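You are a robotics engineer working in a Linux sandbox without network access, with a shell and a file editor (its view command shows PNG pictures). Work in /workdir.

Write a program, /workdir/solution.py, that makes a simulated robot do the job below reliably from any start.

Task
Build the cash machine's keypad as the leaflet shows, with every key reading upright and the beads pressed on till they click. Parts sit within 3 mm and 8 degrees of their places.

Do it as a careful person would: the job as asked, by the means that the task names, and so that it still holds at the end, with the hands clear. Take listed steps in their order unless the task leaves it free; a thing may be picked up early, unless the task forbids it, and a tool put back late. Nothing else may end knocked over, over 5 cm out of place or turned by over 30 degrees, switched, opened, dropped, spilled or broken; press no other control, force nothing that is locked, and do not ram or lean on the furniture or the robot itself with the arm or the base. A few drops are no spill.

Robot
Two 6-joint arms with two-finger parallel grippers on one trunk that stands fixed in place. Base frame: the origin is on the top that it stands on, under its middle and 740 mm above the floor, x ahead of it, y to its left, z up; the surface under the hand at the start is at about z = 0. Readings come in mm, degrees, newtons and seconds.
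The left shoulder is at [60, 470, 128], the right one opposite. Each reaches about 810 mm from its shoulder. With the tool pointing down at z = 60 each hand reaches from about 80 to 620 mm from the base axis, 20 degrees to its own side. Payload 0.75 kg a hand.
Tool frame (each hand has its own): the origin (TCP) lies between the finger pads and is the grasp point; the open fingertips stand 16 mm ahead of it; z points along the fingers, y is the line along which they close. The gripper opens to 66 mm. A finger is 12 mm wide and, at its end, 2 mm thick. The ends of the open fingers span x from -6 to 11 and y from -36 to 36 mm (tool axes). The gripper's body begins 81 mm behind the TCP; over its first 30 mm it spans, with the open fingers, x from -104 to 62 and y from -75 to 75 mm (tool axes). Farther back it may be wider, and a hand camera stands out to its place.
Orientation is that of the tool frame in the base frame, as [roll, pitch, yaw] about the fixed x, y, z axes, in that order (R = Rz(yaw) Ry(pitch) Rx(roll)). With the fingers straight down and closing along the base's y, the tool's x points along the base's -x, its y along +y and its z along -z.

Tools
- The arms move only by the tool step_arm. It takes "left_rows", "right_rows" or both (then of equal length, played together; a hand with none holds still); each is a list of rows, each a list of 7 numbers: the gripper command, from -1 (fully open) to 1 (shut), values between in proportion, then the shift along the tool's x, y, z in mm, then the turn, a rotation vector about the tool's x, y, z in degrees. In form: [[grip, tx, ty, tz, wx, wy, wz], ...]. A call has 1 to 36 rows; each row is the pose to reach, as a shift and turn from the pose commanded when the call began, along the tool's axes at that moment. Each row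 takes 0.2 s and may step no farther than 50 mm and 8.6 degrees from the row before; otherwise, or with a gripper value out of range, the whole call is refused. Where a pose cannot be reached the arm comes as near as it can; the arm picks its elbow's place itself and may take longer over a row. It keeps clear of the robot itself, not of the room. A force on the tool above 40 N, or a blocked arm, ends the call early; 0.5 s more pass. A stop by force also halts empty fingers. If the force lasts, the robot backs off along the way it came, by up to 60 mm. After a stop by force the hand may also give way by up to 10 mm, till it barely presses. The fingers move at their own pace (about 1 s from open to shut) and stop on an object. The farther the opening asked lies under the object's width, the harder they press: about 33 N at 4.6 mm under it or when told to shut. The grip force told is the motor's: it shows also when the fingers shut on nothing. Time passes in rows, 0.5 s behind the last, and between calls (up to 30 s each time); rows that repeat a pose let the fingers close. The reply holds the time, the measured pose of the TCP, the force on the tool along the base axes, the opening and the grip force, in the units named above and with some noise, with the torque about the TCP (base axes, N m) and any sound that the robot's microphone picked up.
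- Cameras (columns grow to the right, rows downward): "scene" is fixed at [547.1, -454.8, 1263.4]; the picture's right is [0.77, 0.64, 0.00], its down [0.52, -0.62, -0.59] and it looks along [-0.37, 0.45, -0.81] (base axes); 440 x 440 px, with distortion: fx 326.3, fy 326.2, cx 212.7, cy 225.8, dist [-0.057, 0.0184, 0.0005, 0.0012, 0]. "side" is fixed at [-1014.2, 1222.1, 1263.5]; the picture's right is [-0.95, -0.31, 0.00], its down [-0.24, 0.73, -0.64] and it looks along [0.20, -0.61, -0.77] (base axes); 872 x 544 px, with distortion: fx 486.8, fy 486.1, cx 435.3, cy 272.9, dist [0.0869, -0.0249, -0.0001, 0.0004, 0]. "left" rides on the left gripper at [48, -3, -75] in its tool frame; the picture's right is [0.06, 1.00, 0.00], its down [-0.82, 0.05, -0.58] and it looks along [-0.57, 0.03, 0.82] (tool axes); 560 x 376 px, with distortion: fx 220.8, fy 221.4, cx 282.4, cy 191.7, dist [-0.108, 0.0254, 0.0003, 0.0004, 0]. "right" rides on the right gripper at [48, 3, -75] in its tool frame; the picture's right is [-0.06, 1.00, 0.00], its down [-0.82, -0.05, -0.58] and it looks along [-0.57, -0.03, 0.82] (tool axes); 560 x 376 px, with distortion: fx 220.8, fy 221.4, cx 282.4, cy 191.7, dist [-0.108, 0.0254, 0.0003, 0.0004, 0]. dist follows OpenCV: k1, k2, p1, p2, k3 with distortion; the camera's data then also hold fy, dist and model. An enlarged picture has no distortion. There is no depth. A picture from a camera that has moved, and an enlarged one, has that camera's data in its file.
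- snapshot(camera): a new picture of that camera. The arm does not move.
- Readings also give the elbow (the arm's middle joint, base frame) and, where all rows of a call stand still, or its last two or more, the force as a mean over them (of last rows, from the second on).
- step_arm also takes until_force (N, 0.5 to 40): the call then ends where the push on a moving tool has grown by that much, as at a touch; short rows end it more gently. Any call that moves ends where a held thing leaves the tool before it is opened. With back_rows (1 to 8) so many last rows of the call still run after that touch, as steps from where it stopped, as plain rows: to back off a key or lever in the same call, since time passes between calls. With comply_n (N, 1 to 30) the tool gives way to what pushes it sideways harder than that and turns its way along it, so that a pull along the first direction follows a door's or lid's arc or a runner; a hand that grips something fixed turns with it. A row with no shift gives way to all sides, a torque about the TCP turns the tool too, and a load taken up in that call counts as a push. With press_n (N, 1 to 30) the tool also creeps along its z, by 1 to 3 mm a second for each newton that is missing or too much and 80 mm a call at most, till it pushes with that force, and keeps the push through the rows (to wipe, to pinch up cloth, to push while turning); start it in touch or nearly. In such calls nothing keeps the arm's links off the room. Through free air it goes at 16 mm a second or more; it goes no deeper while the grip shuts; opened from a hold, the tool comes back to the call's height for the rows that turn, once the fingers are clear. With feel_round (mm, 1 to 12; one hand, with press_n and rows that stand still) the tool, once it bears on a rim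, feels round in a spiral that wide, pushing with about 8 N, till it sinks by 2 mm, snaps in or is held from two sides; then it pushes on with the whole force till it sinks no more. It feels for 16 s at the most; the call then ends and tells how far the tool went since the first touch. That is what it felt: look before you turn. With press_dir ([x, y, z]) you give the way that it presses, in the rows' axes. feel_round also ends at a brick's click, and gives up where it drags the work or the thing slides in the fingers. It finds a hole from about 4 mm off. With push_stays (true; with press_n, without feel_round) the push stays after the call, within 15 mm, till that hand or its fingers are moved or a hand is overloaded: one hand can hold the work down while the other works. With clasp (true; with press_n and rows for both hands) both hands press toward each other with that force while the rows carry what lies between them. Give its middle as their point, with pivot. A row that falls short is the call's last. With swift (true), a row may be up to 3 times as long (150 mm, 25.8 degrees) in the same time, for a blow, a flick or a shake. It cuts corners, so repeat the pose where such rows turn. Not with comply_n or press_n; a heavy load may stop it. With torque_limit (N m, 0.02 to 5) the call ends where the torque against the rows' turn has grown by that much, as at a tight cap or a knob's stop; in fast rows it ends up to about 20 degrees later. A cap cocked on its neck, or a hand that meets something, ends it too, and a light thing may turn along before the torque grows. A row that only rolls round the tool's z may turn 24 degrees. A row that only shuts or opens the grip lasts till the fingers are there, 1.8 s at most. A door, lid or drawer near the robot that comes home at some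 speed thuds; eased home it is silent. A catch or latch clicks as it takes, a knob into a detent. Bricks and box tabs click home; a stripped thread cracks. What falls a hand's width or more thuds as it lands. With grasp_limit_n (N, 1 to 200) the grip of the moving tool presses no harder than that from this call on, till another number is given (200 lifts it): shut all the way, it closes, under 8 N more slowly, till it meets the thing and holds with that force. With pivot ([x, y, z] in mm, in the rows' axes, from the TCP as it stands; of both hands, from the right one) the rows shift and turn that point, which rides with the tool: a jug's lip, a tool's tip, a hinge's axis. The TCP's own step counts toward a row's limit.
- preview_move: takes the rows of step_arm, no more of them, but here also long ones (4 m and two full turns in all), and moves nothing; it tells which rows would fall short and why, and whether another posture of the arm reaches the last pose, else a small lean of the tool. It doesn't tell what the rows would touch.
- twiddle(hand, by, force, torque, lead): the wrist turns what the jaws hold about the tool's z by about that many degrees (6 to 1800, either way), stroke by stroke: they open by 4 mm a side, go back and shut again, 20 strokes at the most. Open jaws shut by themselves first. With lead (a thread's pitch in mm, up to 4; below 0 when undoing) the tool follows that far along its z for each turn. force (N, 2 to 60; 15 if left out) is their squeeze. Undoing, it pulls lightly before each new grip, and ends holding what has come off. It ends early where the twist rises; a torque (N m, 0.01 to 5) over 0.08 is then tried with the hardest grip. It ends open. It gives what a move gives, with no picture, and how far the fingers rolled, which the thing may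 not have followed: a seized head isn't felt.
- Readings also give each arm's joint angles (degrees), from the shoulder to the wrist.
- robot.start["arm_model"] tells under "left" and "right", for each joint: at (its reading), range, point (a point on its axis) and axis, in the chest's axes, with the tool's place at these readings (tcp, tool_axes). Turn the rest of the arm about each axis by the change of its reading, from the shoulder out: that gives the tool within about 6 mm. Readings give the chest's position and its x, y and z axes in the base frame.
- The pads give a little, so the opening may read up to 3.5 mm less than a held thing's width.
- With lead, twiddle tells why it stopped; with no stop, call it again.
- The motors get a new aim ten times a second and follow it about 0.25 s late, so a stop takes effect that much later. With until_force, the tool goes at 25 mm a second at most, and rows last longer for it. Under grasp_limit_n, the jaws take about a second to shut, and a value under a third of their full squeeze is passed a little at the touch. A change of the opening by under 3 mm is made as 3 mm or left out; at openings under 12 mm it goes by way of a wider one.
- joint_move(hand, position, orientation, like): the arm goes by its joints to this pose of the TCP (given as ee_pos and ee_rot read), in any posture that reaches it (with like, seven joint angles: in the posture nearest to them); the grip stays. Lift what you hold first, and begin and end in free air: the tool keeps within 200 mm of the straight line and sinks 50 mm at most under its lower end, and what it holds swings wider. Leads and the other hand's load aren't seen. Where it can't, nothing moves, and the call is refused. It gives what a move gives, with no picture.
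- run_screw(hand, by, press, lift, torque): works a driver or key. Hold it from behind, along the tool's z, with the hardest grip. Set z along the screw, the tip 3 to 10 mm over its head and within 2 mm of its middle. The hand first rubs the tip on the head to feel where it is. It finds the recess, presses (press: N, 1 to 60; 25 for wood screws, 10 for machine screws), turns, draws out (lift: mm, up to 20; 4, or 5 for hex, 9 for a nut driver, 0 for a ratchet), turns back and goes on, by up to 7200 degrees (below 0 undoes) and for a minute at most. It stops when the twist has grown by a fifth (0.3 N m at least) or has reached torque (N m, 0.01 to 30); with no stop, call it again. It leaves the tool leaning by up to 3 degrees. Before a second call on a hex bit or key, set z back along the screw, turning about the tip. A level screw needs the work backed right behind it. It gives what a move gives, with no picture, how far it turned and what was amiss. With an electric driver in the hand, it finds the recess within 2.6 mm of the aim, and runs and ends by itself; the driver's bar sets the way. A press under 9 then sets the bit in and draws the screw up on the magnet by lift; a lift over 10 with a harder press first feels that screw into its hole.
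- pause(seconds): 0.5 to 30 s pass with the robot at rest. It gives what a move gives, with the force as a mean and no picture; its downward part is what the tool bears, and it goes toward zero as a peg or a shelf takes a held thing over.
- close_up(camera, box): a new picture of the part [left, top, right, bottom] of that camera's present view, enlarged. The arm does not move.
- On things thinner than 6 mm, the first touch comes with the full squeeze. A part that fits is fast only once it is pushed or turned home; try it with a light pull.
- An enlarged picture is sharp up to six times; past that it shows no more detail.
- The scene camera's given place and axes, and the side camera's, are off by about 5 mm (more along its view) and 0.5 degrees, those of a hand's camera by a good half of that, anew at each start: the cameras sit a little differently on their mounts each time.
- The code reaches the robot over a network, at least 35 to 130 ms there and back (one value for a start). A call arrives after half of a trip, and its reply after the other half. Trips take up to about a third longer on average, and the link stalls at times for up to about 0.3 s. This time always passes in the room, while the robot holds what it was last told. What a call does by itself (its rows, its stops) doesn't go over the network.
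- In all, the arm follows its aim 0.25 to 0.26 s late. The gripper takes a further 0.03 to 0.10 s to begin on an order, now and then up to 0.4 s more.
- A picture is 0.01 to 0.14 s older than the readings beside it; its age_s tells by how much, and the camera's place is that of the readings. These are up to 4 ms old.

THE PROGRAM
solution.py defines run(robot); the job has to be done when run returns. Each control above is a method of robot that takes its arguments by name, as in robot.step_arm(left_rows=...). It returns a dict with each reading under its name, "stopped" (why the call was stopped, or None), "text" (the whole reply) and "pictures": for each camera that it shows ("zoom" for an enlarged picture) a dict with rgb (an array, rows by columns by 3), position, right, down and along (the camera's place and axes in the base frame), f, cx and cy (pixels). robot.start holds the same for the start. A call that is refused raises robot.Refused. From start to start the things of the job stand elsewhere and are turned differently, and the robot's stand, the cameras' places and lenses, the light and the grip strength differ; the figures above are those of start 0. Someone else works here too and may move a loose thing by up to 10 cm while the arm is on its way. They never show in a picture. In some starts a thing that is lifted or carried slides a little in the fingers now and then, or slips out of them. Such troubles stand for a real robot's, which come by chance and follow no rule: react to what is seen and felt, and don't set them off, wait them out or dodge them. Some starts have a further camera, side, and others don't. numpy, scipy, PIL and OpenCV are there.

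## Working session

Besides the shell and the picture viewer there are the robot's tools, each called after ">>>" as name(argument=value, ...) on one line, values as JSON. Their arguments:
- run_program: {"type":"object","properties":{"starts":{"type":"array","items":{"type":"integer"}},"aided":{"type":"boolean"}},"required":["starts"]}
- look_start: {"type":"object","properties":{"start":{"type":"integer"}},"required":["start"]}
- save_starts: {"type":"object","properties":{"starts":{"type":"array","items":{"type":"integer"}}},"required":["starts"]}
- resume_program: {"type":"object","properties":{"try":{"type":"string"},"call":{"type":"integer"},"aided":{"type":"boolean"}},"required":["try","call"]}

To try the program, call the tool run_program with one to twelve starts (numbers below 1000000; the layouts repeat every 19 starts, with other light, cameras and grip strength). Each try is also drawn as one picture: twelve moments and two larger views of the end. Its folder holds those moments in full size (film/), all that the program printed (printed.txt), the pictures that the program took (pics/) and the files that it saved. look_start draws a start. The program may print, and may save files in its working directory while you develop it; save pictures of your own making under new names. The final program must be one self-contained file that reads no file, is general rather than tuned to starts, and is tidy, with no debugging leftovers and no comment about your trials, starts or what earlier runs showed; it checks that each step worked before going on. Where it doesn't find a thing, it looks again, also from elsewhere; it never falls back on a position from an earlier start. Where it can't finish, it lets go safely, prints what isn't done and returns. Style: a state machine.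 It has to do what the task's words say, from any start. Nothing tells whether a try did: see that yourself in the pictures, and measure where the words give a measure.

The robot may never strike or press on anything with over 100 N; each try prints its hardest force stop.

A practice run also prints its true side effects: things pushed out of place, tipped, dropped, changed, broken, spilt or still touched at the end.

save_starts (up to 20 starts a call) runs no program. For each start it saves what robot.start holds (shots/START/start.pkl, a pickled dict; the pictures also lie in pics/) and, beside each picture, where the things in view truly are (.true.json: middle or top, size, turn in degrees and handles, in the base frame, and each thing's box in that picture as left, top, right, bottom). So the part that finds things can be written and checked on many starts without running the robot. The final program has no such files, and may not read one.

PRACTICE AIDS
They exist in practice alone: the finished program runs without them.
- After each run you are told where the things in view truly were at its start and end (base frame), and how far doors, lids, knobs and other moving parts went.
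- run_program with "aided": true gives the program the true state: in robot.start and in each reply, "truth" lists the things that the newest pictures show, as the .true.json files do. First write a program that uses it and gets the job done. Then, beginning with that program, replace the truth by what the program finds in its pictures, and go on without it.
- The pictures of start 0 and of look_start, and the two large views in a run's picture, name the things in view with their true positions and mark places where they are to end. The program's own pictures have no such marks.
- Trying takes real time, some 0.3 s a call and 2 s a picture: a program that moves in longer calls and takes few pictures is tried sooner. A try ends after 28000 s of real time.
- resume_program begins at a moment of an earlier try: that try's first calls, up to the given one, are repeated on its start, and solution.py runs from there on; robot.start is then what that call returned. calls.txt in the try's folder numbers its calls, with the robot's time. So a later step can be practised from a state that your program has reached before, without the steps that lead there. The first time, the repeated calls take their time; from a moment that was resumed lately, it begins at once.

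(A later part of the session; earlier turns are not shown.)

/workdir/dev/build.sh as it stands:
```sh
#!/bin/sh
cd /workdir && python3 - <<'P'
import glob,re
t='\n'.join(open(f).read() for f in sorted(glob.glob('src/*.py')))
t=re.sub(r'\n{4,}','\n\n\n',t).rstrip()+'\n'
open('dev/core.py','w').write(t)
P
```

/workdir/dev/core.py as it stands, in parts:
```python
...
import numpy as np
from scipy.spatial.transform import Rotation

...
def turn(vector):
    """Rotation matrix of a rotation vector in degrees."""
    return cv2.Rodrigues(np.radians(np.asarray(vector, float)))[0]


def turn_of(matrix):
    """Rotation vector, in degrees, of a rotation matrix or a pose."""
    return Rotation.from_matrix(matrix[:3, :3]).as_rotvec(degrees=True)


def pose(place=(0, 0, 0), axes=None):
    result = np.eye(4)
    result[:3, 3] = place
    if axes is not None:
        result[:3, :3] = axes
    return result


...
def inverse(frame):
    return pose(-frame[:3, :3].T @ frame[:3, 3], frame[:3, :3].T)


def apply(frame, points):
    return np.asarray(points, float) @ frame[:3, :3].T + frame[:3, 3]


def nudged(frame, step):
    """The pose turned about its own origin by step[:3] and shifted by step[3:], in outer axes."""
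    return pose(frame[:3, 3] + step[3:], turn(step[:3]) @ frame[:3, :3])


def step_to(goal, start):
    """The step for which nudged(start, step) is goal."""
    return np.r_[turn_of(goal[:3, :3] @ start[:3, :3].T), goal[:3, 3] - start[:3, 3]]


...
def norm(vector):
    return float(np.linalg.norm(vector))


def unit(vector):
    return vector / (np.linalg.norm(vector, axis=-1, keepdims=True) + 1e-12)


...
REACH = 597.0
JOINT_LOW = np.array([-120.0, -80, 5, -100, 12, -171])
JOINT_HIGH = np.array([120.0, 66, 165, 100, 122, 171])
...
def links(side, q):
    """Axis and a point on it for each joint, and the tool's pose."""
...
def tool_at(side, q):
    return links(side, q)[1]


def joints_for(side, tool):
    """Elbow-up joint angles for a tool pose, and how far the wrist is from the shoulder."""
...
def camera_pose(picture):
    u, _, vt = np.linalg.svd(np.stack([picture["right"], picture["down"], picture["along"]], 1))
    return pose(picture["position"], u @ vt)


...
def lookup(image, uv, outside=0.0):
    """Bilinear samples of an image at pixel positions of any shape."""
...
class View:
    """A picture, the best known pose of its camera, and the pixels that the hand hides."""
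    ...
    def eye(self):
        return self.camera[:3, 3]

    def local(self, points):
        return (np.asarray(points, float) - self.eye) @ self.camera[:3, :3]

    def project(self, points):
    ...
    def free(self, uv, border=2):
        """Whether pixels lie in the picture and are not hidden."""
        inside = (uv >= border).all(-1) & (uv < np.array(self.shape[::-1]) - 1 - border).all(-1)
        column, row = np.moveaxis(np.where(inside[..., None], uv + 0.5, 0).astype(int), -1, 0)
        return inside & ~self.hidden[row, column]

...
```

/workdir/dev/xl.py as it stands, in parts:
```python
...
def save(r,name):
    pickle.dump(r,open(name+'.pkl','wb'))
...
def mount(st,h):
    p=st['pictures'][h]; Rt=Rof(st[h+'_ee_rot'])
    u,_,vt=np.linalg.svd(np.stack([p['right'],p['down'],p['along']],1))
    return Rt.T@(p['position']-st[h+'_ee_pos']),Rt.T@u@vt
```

```bash
cd /workdir; cat > src/d_arm.py <<'E'

# ---------------------------------------------------------------- the hand's shape (tool frame)

TIP = 16.0
FULL_OPENING = 66.0


def finger_section(back):
    """Half width, inner face and outer face of a finger, so far behind its tip."""
    return np.minimum(5.5 + 0.38 * back, 29), 0.1 * back, 2 + 0.45 * back


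def box_points(low, high, spacing):
    """Points on the faces of a box."""
    ticks = [np.linspace(a, b, int((b - a) / spacing) + 2) for a, b in zip(low, high)]
    points = np.stack(np.meshgrid(*ticks), -1).reshape(-1, 3)
    return points[((points == low) | (points == high)).any(1)]


def finger_points(opening, backs):
    points = []
    for back in backs:
        half, inner, outer = finger_section(back)
        points += [(x, sign * (opening / 2 + y), TIP - back) for x in np.linspace(-half, half, 5)
                   for y in (inner, (inner + outer) / 2, outer) for sign in (-1, 1)]
    return np.array(points)


HAND_BODY = np.concatenate([
    box_points((-28, -80, -105), (28, 80, -72), 18), box_points((28, -24, -100), (62, 24, -62), 18),
    box_points((-108, -24, -135), (-55, 24, -90), 18), box_points((-35, -40, -230), (35, 40, -105), 40)])


def finger_mask(view, mount, opening, margin=1.5):
    """Pixels of a hand camera that its own fingers hide."""
    height, width = view.shape
    pixels = np.stack(np.meshgrid(np.arange(1.5, width, 4), np.arange(1.5, height, 4)), -1)
    rays = (view.rays(pixels) @ mount[:3, :3].T).astype(np.float32)
    slopes = rays[..., :2] / np.maximum(rays[..., 2:], 0.02)
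    mask = np.zeros(pixels.shape[:2], bool)
    for back in np.r_[-margin, 0:20:1.0, 20:88:2.0]:
        half, inner, outer = finger_section(max(back, 0))
        x, y = np.moveaxis(mount[:2, 3] + slopes * (TIP - back - mount[2, 3]), -1, 0)
        across = np.abs(y) - opening / 2
        mask |= (np.abs(x) < half + margin) & (across > inner - margin) & (across < outer + margin + 3 * max(back - 44, 0))
    return cv2.resize(mask.astype(np.uint8), (width, height), interpolation=cv2.INTER_NEAREST) > 0


# ---------------------------------------------------------------- arms

class Calibration:
    """Kalman filter for how far a tool truly is from its reading; smooth in the arm's posture."""

    SPREAD = np.array([3.0] * 6 + [6.0] * 3 + [3.0] * 3 + [4.0] * 3 + [0.4] * 3 + [0.2] * 2 + [2.0] * 2 + [0.7] * 4)
    LOCAL = np.array([0.08, 0.08, 0.08, 0.5, 0.5, 0.5])

    def __init__(self, side):
        self.side = side
        self.state = np.zeros(len(self.SPREAD) + 6)
        self.covariance = np.diag(np.r_[self.SPREAD, self.LOCAL] ** 2)
        self.last = np.zeros(6)

    def _terms(self, reading):
        """Effect of each error source on the tool, the posture, and how much of the last local error holds."""
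        q = joints_for(self.side, reading)[0]
        joints, tool = links(self.side, q)
        place, axes = tool[:3, 3], tool[:3, :3]
        shoulder, elbow, wrist = joints[1][1], joints[2][1], joints[3][1]
        spin_axes = np.array([axis for axis, _ in joints] + list(axes.T) + [X, Y])
        pivots = np.array([point for _, point in joints] + [place] * 3 + [shoulder] * 2)
        spins = np.c_[spin_axes, np.radians(np.cross(spin_axes, place - pivots))]
        ways = np.concatenate([np.eye(3), axes.T, turn(Z * q[0]).T, unit(np.array([elbow - shoulder, wrist - elbow]))])
        slides = np.c_[np.zeros_like(ways), ways]
        load = (np.cross(0.6 * place + 0.4 * wrist - pivots[1:5], -Z) * spin_axes[1:5]).sum(1) / 300
        kept = math.exp(-norm((q - self.last) * [1, 1, 1, 1, 1, 0.4]) / 40)
        return np.concatenate([spins[:6], slides[:9], spins[6:], slides[9:], spins[1:5] * load[:, None]]).T, q, kept

    def error(self, reading):
        terms, _, kept = self._terms(reading)
        return terms @ self.state[:-6] + kept * self.state[-6:]

    def true(self, reading):
        return nudged(reading, self.error(reading))

    def reading_for(self, tool, rounds=3):
        reading = tool
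        for _ in range(rounds):
            reading = nudged(tool, -self.error(reading))
        return reading

    def doubt(self, reading):
        """Covariance of true(reading)."""
        terms, _, kept = self._terms(reading)
        design = np.c_[terms, kept * np.eye(6)]
        return design @ self.covariance @ design.T + np.diag(self.LOCAL ** 2 * (1 - kept ** 2))

    def learn(self, reading, tool, covariance):
        terms, self.last, kept = self._terms(reading)
        fade = np.r_[np.ones(len(self.SPREAD)), np.full(6, kept)]
        self.state *= fade
        self.covariance *= np.outer(fade, fade)
        self.covariance[-6:, -6:] += np.diag(self.LOCAL ** 2 * (1 - kept ** 2) + (0.2 * self.LOCAL) ** 2)
        design = np.c_[terms, np.eye(6)]
        gain = self.covariance @ design.T @ np.linalg.inv(design @ self.covariance @ design.T + covariance)
        self.state += gain @ (step_to(tool, reading) - design @ self.state)
        self.covariance -= gain @ design @ self.covariance
        self.covariance = (self.covariance + self.covariance.T) / 2


def moved_covariance(covariance, offset):
    """Covariance of a pose step, taken about a point so far from the one it was given for."""
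    change = np.eye(6)
    change[3:, :3] = np.radians(np.cross(np.eye(3), offset)).T
    return change @ covariance @ change.T


class Interrupted(Exception):
    """A move was cut short."""


class Arm:
    """One arm with its gripper and camera. Poses are true ones unless they are called readings."""

    def __init__(self, robot, side):
        self.robot, self.side = robot, side
        self.sign = 1 if side == "left" else -1
        self.calibration = Calibration(side)
        self.note(robot.start)
        self.aim = self.q.copy()
        self.grip = -1.0
        self.given_mount = self.mount = inverse(self.reading) @ camera_pose(robot.start["pictures"][side])
        self.lens = View(robot.start["pictures"][side], np.eye(4))

    def note(self, reply):
        axes = Rotation.from_euler("xyz", reply[self.side + "_ee_rot"], degrees=True).as_matrix()
        self.reading = pose(reply[self.side + "_ee_pos"], axes)
        self.q = joints_for(self.side, self.reading)[0]
        self.opening = reply[self.side + "_gripper_width"]
        self.force = np.array(reply[self.side + "_ft_force"])
        self.text = reply["text"]

    @property
    def tool(self):
        return self.calibration.true(self.reading)

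    def joints(self, tool, rounds=3):
        return joints_for(self.side, self.calibration.reading_for(tool, rounds))

    def room(self, q, stretch):
        """Degrees (or the like) that a posture keeps from the arm's limits; negative beyond them."""
        return min((q - JOINT_LOW).min(), (JOINT_HIGH - q).min(), WAIST_LIMIT + self.sign * q[0], (REACH - stretch) / 3)

    def send(self, aims, **options):
        """Plays joint aims as rows. Returns whether they were cut short."""
        for first in range(0, len(aims), 20):
            chunk = aims[first:first + 20]
            origin = inverse(tool_at(self.side, self.aim))
            steps = [origin @ tool_at(self.side, q) for q in chunk]
            rows = [[float(value) for value in (self.grip, *step[:3, 3], *turn_of(step))] for step in steps]
            reply = self.robot.step_arm(**{self.side + "_rows": rows}, **options)
            self.note(reply)
            self.aim = chunk[-1].copy()
            if reply["stopped"] or "out of reach" in self.text:
                self.aim = self.q.copy()
                return True
        return False

    def with_lead(self, path):
        """Aims that run ahead of a joint path by the play that friction gives each joint."""
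        play = np.array([0.13, 0.0, 0.3, 0.12, 0.2, 0.13])
        side, previous, aims = np.zeros(6), self.q, []
        for q in path:
            play[1] = 0.55 + 0.01 * max(q[1], 0)
            side = np.clip(side + (q - previous) / [0.05, 0.06, 0.07, 0.12, 0.12, 0.2], -1, 1)
            aims.append(q + play * side)
            previous = q
        return aims

    def paced(self, path, speed):
        """A joint path from the present posture, resampled into rows that start and end gently."""
        path = np.array([self.q, *path])
        tools = [tool_at(self.side, q) for q in path]
        steps = np.array([step_to(b, a) for a, b in zip(tools, tools[1:])])
        rows = np.maximum(np.linalg.norm(steps[:, 3:], axis=1) / speed, np.linalg.norm(steps[:, :3], axis=1) / 5.8)
        marks = np.r_[0, np.cumsum(rows + 1e-6)]
        pace = np.ones(int(marks[-1]) + 2)
        pace[[0, -1]] = 0.5
        ticks = np.cumsum(pace) / pace.sum() * marks[-1]
        return list(np.array([np.interp(ticks, marks, column) for column in path.T]).T)

    def follow(self, path, speed):
        """Runs a joint path through free air and ends with every joint slack in its play."""
        aims = self.with_lead(self.paced(path, speed))
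        if self.send(self.bridged(aims + [aims[-1], path[-1]])):
            raise Interrupted(self.text)
        self.aim += 0.5 * (self.q - self.aim)

    def bridged(self, aims):
        """The aims, led in from the present one if that lies far off, as after a push."""
        gap = step_to(tool_at(self.side, aims[0]), tool_at(self.side, self.aim))
        count = int(max(norm(gap[3:]) / 40, norm(gap[:3]) / 7)) + 1
        return [self.aim + (aims[0] - self.aim) * k / count for k in range(1, count)] + aims

    def line(self, goal):
        """Joint path of a straight move."""
        start, end = self.reading, self.calibration.reading_for(goal)
        step = step_to(end, start)
        count = int(max(norm(step[3:]) / 10, norm(step[:3]) / 5)) + 1
        return [joints_for(self.side, nudged(start, step * k / count))[0] for k in range(1, count + 1)]

    def slide(self, goal, speed=10.0):
        self.follow(self.line(goal), speed)

    def settle(self, goal, sideways=0.6, height=1.2, tries=4, speed=6.0):
        """Repeats short moves until the fingertips are at the goal; returns whether they are."""
        for attempt in range(tries + 1):
            miss = step_to(goal @ pose(Z * TIP), self.tool @ pose(Z * TIP))
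            if norm(miss[3:5]) < sideways and abs(miss[5]) < height and norm(miss[:3]) < 0.8:
                return True
            if attempt < tries:
                self.slide(goal, speed)
        return False

    def set_opening(self, opening, **options):
        self.grip = float(np.clip(1 - 2 * opening / FULL_OPENING, -1, 1))
        self.send([self.aim, self.aim], **options)

    def picture(self, around=None, radius=0.0):
        """A picture of the hand's camera; enlarged to a ball of that radius if a point is given."""
        if around is None:
            picture = self.robot.snapshot(camera=self.side)["pictures"][self.side]
        else:
            self.lens.camera = self.tool @ self.mount
            height, width = self.lens.shape
            half = float(np.clip(radius * self.lens.scale(around), height / 12, height / 2 - 1))
            half = np.array([half * width / height, half])
            middle = np.clip(self.lens.project(around), half, np.array([width, height]) - half)
            box = [int(round(value)) for value in (*(middle - half), *(middle + half))]
            picture = self.robot.close_up(camera=self.side, box=box)["pictures"]["zoom"]
        self.reading = camera_pose(picture) @ inverse(self.given_mount)
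        self.q = joints_for(self.side, self.reading)[0]
        view = View(picture, self.tool @ self.mount)
        view.hidden = finger_mask(view, self.mount, self.opening)
        return view

E
sed -i 's/^JOINT_HIGH = .*/&\nWAIST_LIMIT = 75.0/' src/b_kin.py
cat > src/e_edges.py <<'E'

# ---------------------------------------------------------------- fitting a pose to edges

LINE, FALL, RISE, STEP = range(4)


@dataclass
class Edges:
    """Points on curves of a body, with the direction across each curve and what is seen there:
    a dark LINE, a FALL or RISE of brightness in that direction, or any STEP of colour."""
    points: np.ndarray
    across: np.ndarray
    along: np.ndarray
    look: np.ndarray

    def __add__(self, other):
        return Edges(*(np.concatenate(pair) for pair in zip(vars(self).values(), vars(other).values())))

    def __getitem__(self, chosen):
        return Edges(*(values[chosen] for values in vars(self).values()))


def segment(start, end, across, look, spacing=2.0):
    start, end = np.array(start, float), np.array(end, float)
    count = max(2, int(norm(end - start) / spacing))
    points = start + (end - start) * ((np.arange(count) + 0.5) / count)[:, None]
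    return Edges(points, np.tile(across, (count, 1)).astype(float), np.tile(unit(end - start), (count, 1)),
                 np.full(count, look))


def rectangle(middle, half, look, corner=0.0, spacing=2.0):
    """The straight sides of a level rectangle; across points outward."""
    sides = []
    for out, way, depth, length in ((X, Y, *half), (-X, Y, *half), (Y, X, *half[::-1]), (-Y, X, *half[::-1])):
        centre = np.array(middle, float) + out * depth
        sides.append(segment(centre - way * (length - corner), centre + way * (length - corner), out, look, spacing))
    return sum(sides[1:], sides[0])


def circle(middle, radius, look, count=20):
    turns = np.arange(count) * 2 * np.pi / count
    out = np.c_[np.cos(turns), np.sin(turns), np.zeros(count)]
    return Edges(middle + out * radius, out, np.cross(Z, out), np.full(count, look))


def find_edges(view, frame, edges, reach):
    """Searches across each edge point. Returns rows of equations for a step of the pose (right side in mm),
    which points found an edge, and which were in sight."""
    points = apply(frame, edges.points)
    uv = view.project(points)
    moves = np.stack([view.project(points + 0.5 * axis) - uv for axis in np.eye(3)], 1) * 2
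    along = np.einsum("ni,nij->nj", edges.along @ frame[:3, :3].T, moves)
    across = np.einsum("ni,nij->nj", edges.across @ frame[:3, :3].T, moves)
    normal = unit(np.c_[-along[:, 1], along[:, 0]])
    normal *= np.where((normal * across).sum(1) < 0, -1, 1)[:, None]
    scale = view.focal[0] / np.maximum(view.local(points)[:, 2], 20)
    typical = float(np.median(scale))
    sigma = max(0.9, 0.22 * typical)
    pad = int(6 * sigma) + 1
    span = int(2 * max(reach * typical, 2.0))
    offsets = np.arange(-span - pad, span + pad + 1) / 2
    samples = (uv[:, None, None] + normal[:, None, None] * offsets[None, None, :, None]
               + along[:, None, None] * np.linspace(-0.8, 0.8, 5)[None, :, None, None])
    in_sight = view.free(samples[:, 2, [pad // 2, span + pad, -pad // 2]]).all(1)
    profile = lookup(view.log, samples).mean(1)
    slope = gaussian_filter1d(profile, 2 * sigma, axis=1, order=1) * 5 * sigma
    grey = np.float32([0.4, 0.45, 0.15])
    trough = gaussian_filter1d(profile @ grey, 2 * sigma, axis=1, order=2) * 10 * sigma ** 2
    tint = np.linalg.norm(slope - slope.mean(-1, keepdims=True), axis=-1)
    responses = np.stack([trough, -slope @ grey, slope @ grey, np.hypot(slope @ grey, 3 * tint)])
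    response = responses[edges.look, np.arange(len(uv)), pad - 1:len(offsets) - pad + 1]
    offsets = offsets[pad:-pad]
    middle = response[:, 1:-1]
    peaks = (middle >= response[:, :-2]) & (middle > response[:, 2:])
    merit = np.where(peaks, np.minimum(middle, 0.5 + 0.2 * middle), 0) * np.exp(-(2 * offsets / span) ** 2)
    best, row = merit.argmax(1), np.arange(len(uv))
    before, top, after = (response[row, best + k] for k in range(3))
    miss = (offsets[best] + 0.25 * np.clip((after - before) / (2 * top - before - after + 1e-9), -1, 1)) / scale
    found = in_sight & (merit[row, best] > 0.02) & (top > np.where(edges.look == LINE, 0.08, 0.05))
    shift = np.einsum("nij,nj->ni", moves, normal) / scale[:, None]
    return np.c_[np.radians(np.cross(points - frame[:3, 3], shift)), shift], miss, found, in_sight


@dataclass
class Fit:
    pose: np.ndarray
    support: float
    seen: float
    covariance: np.ndarray = None


def fit_edges(views, frame, edges_of, prior, reaches, anchor=None):
    """Moves a pose until its edges lie on those of the pictures. edges_of(view, pose) gives the visible
    edges; prior is the covariance (or the spreads) of the pose about the anchor, or about where it starts."""
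    anchor = frame if anchor is None else anchor
    stiffness = np.linalg.inv(prior) if np.ndim(prior) == 2 else np.diag(1 / np.square(np.array(prior, float)))
    for reach in reaches:
        parts = [find_edges(view, frame, edges_of(view, frame), reach) for view in views]
        design, miss, found, in_sight = (np.concatenate(column) for column in zip(*parts))
        pull, step = stiffness @ step_to(anchor, frame), np.zeros(6)
        grain = max(0.15, 0.35 / min(view.scale(frame[:3, 3]) for view in views))
        for spread in np.geomspace(reach, max(reach / 5, grain), 5):
            weights = found / (1 + ((miss - design @ step) / spread) ** 2) ** 2 / max(grain, reach / 8) ** 2
            normal = design.T @ (design * weights[:, None]) + stiffness
            step = np.linalg.solve(normal, design.T @ (weights * miss) + pull)
        frame = nudged(frame, step)
    agreeing = found & (np.abs(miss - design @ step) < 2.5 * grain)
    return Fit(frame, agreeing.sum() / max(in_sight.sum(), 1), in_sight.mean(), np.linalg.inv(normal))


def finger_edges(opening):
    """The outline that the fingertips show to their camera."""
    edges = []
    for sign in (-1, 1):
        def corner(back, x_sign, outer):
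            section = finger_section(back)
            return x_sign * section[0], sign * (opening / 2 + section[2 if outer else 1]), TIP - back
        edges += [segment(corner(0, -0.8, False), corner(0, 0.8, False), -sign * Y, RISE, 1.0),
                  segment(corner(1, -1, False), corner(16, -1, False), -sign * Y, RISE, 1.5),
                  segment(corner(1, 1, True), corner(16, 1, True), X, RISE, 1.5)]
    return sum(edges[1:], edges[0])

E
sed -i 's/^from scipy.spatial.transform import Rotation/from scipy.ndimage import gaussian_filter1d\n&/' src/a_geom.py
dev/build.sh; cd dev; cat > dbg.py <<'E'
from core import *
import pickle,glob,time,json,os,sys
from PIL import Image
np.set_printoptions(suppress=True,precision=2,linewidth=200)
def draw(v,items=(),hidden=True,k=1,text=''):
    im=v.rgb.copy()
    if hidden: im[v.hidden]=im[v.hidden]*0.6+np.array([0,0,90])
    im=cv2.resize(im.astype(np.uint8),None,fx=k,fy=k,interpolation=cv2.INTER_CUBIC)
    for P,c in items:
        for u in (v.project(P)+.5)*k-.5:
            if np.abs(u).max()<4000: cv2.circle(im,(int(u[0]*16),int(u[1]*16)),int(16*1.2),c,-1,cv2.LINE_AA,4)
    for i,t in enumerate(text.split('\n')):
        cv2.putText(im,t,(3,18+20*i),0,0.6,(0,0,0),4); cv2.putText(im,t,(3,18+20*i),0,0.6,(255,255,0),1)
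    return im
def sheet(ims,cols,path='/workdir/v/a.png',width=None):
    h=max(i.shape[0] for i in ims); w=max(i.shape[1] for i in ims)
    out=np.zeros((h*((len(ims)+cols-1)//cols),w*cols,3),np.uint8)
    for n,i in enumerate(ims): out[n//cols*h:n//cols*h+i.shape[0],n%cols*w:n%cols*w+i.shape[1]]=i
    if width: out=cv2.resize(out,None,fx=width/out.shape[1],fy=width/out.shape[1],interpolation=cv2.INTER_AREA)
    Image.fromarray(out).save(path)
E
python3 - <<'E'
from dbg import *
ims=[]
M=pose((48,3,-75),Rotation.from_euler('xyz',[-35.1,0,93.45],degrees=True).as_matrix())
for s in (2,15):
  for k in (0,2,4):
    r=pickle.load(open(f'../runs/006_start{s}/f{k}.pkl','rb')); v=View(r['pictures']['zoom'],M); e=finger_edges(r['w'])
    f=fit_edges([v],np.eye(4),lambda v,p:e,[.01,.01,.5,5,5,5 if k==0 else 5],[6,4,2,1,.6]); print(s,k,r['w'],step_to(f.pose,np.eye(4)),f.support,np.sqrt(np.diag(f.covariance)))
    _,miss,found,_=find_edges(v,f.pose,e,1.5); print(miss[::2].round(1))
    v.hidden=finger_mask(v,inverse(f.pose)@M,r['w'])
    ims.append(draw(v,[(apply(f.pose,e.points),(255,0,0))]))
p=list(pickle.load(open('../runs/005_start2/ov4.pkl','rb'))['pictures'].values())[0]; v=View(p,M); v.hidden=finger_mask(v,M,66); ims.append(draw(v))
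sheet(ims,3)
E
```

```text
2 0 65.5 [ 0.   -0.   -0.64  3.8  -2.89  0.73] 0.7547169811320755 [0.01 0.01 0.09 0.06 0.05 0.12]
[-0.1 -0.  -0.   0.   0.1  0.1  0.1  0.  -0.   1.2  0.5 -0.5 -1.3 -1.3 -1.3 -0.5 -0.6 -0.6 -0.6  0.   0.   0.  -0.  -0.   0.   0.   0.  -0.   0. ]
2 2 32.8 [ 0.   -0.   -0.47  1.56 -2.48  0.48] 0.603448275862069 [0.01 0.01 0.25 0.14 0.06 0.29]
[-0.1 -0.   0.   0.  -0.7 -0.7 -0.8 -0.8 -0.8  0.2 -0.3 -0.6 -0.2  0.1  0.4  0.2  0.2  0.1  0.1 -0.1 -0.1 -0.1 -0.1 -0.1 -0.3 -0.7 -1.2  1.2  1.2]
2 4 13.7 [-0.   -0.    1.01  1.   -2.7   0.91] 0.6724137931034483 [0.01 0.01 0.31 0.29 0.05 0.63]
[ 0.1  0.2  0.1  0.1 -0.3 -0.1 -0.2 -0.2 -0.2  0.2 -0.3 -0.5 -0.2  0.1  0.3 -0.  -0.  -0.   0.  -0.4 -0.4 -0.4 -1.4 -0.6  0.4 -0.1 -0.5 -0.9 -0.6]
15 0 65.6 [ 0.   -0.   -0.49  1.33  0.22  2.12] 0.44642857142857145 [0.01 0.01 0.16 0.08 0.07 0.2 ]
[-0.4 -0.  -0.   0.  -1.2 -1.3 -1.2 -1.3  0.2  0.7  0.3 -0.3 -0.6  0.1 -1.2  0.9  0.9  0.8  0.8  0.   0.  -0.  -0.  -0.  -0.2 -0.7 -1.2  1.   0.8]
15 2 32.6 [ 0.    0.   -0.9   1.19 -0.13  3.01] 0.6206896551724138 [0.01 0.01 0.21 0.14 0.05 0.3 ]
[-0.3 -0.  -0.   0.1 -0.8 -0.8 -0.8 -0.8 -0.9  0.4 -0.1 -0.5 -0.9 -0.2  0.1  0.3  0.2  0.2  0.1 -0.1 -0.1 -0.1 -0.1 -0.1 -0.2 -0.7 -1.2 -0.6  0.3]
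15 4 13.6 [ 0.    0.   -0.68  0.57 -0.2   3.84] 0.5862068965517241 [0.01 0.01 0.3  0.28 0.05 0.61]
[-0.2  0.  -0.   0.  -0.5 -0.6 -0.7 -0.7 -0.3  0.5  0.  -0.4 -0.9  0.2 -0.5  0.2  0.1  0.1  0.  -0.1 -0.1 -0.1 -0.1 -0.3  0.2 -0.3 -0.7 -1.2 -0.6]
```

View /workdir/v/a.png

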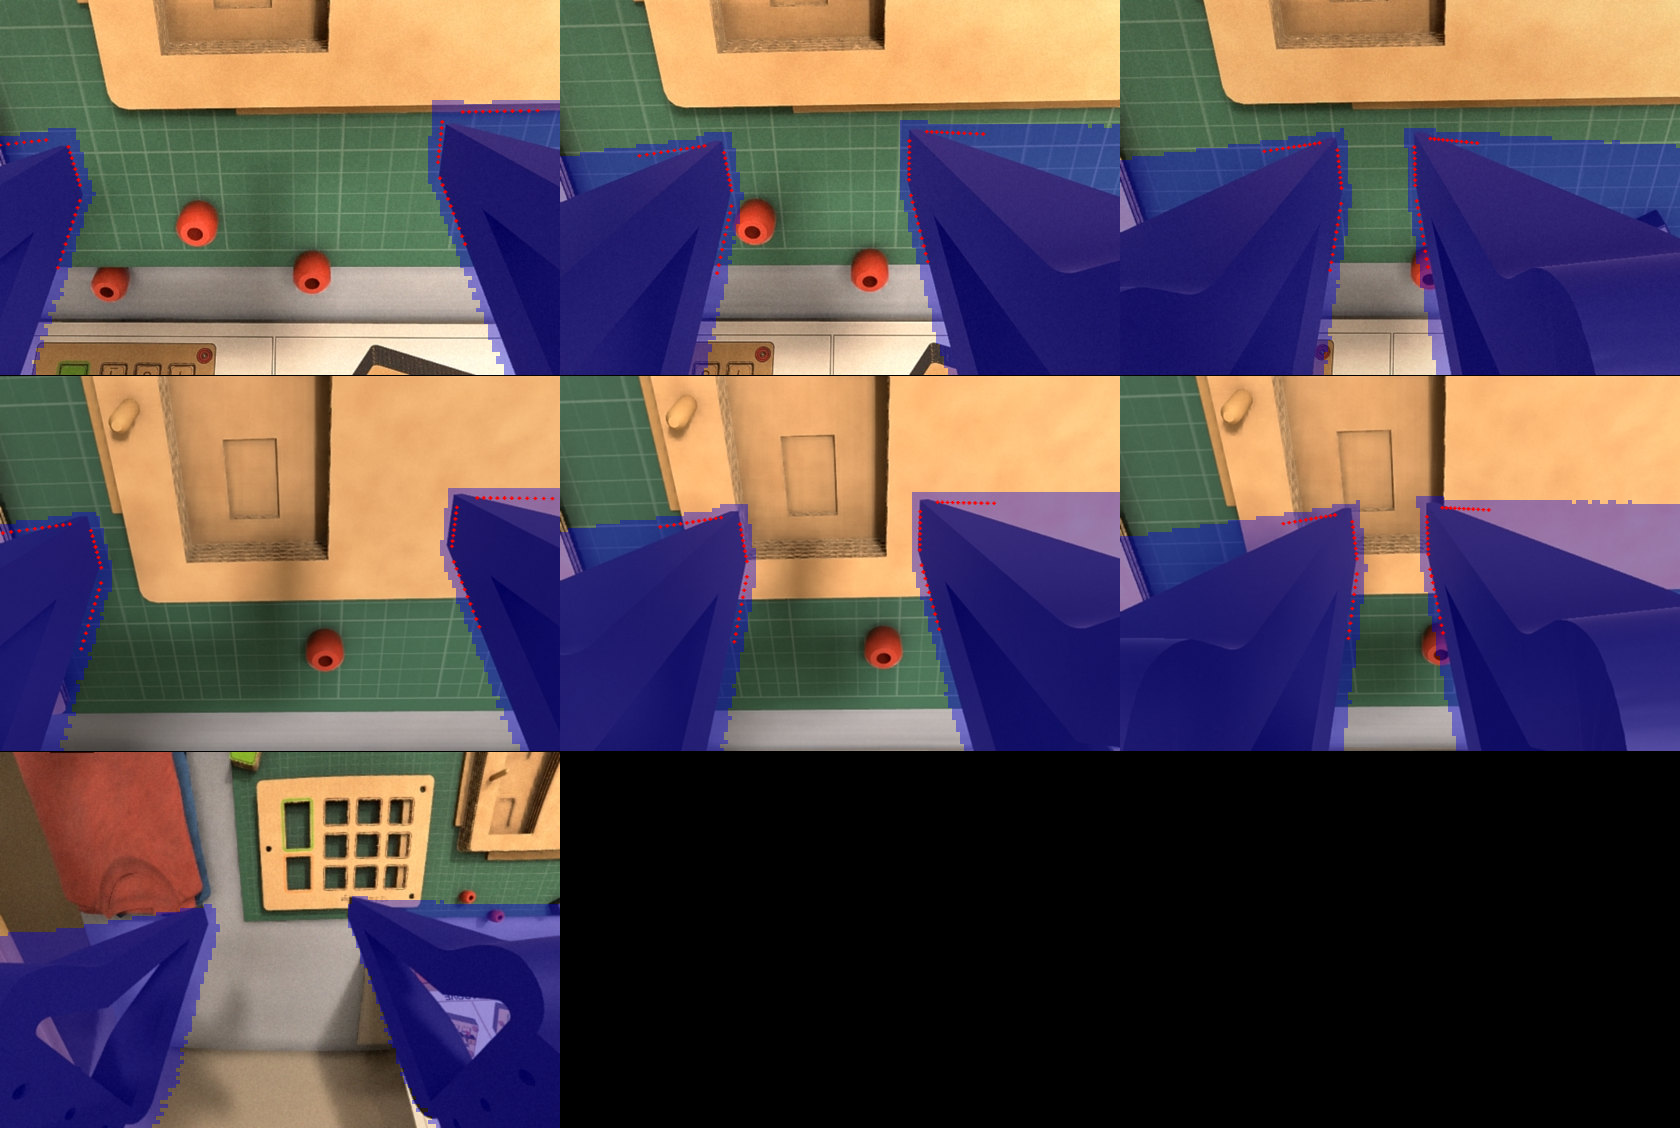

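```bash
cd /workdir; ls; ls src dev runs; wc -l src/*.py; cat dev/build.sh
```

```text
dev
pics
runs
shots
solution.py
src
start0
v
dev:
__pycache__
build.sh
core.py
cv.py
dbg.py
exp1.py
exp2.py
mont.py
t1.py
t2.py
t3.py
t4.py
t5.py
t6.py
t7.py
t8.py
t9.py
vis.py
xl.py

runs:
002_start1
003_start2
004_start2
005_start10
005_start2
005_start5
006_start15
006_start2
007_start15
007_start16
007_start18
008_start0
008_start1
008_start2
008_start3
009_start2
010_start2

src:
a_geom.py
b_kin.py
c_view.py
d_arm.py
e_edges.py
   78 src/a_geom.py
   47 src/b_kin.py
  213 src/c_view.py
  245 src/d_arm.py
  122 src/e_edges.py
  705 total
#!/bin/sh
cd /workdir && python3 - <<'P'
import glob,re
t='\n'.join(open(f).read() for f in sorted(glob.glob('src/*.py')))
t=re.sub(r'\n{4,}','\n\n\n',t).rstrip()+'\n'
open('dev/core.py','w').write(t)
P
```

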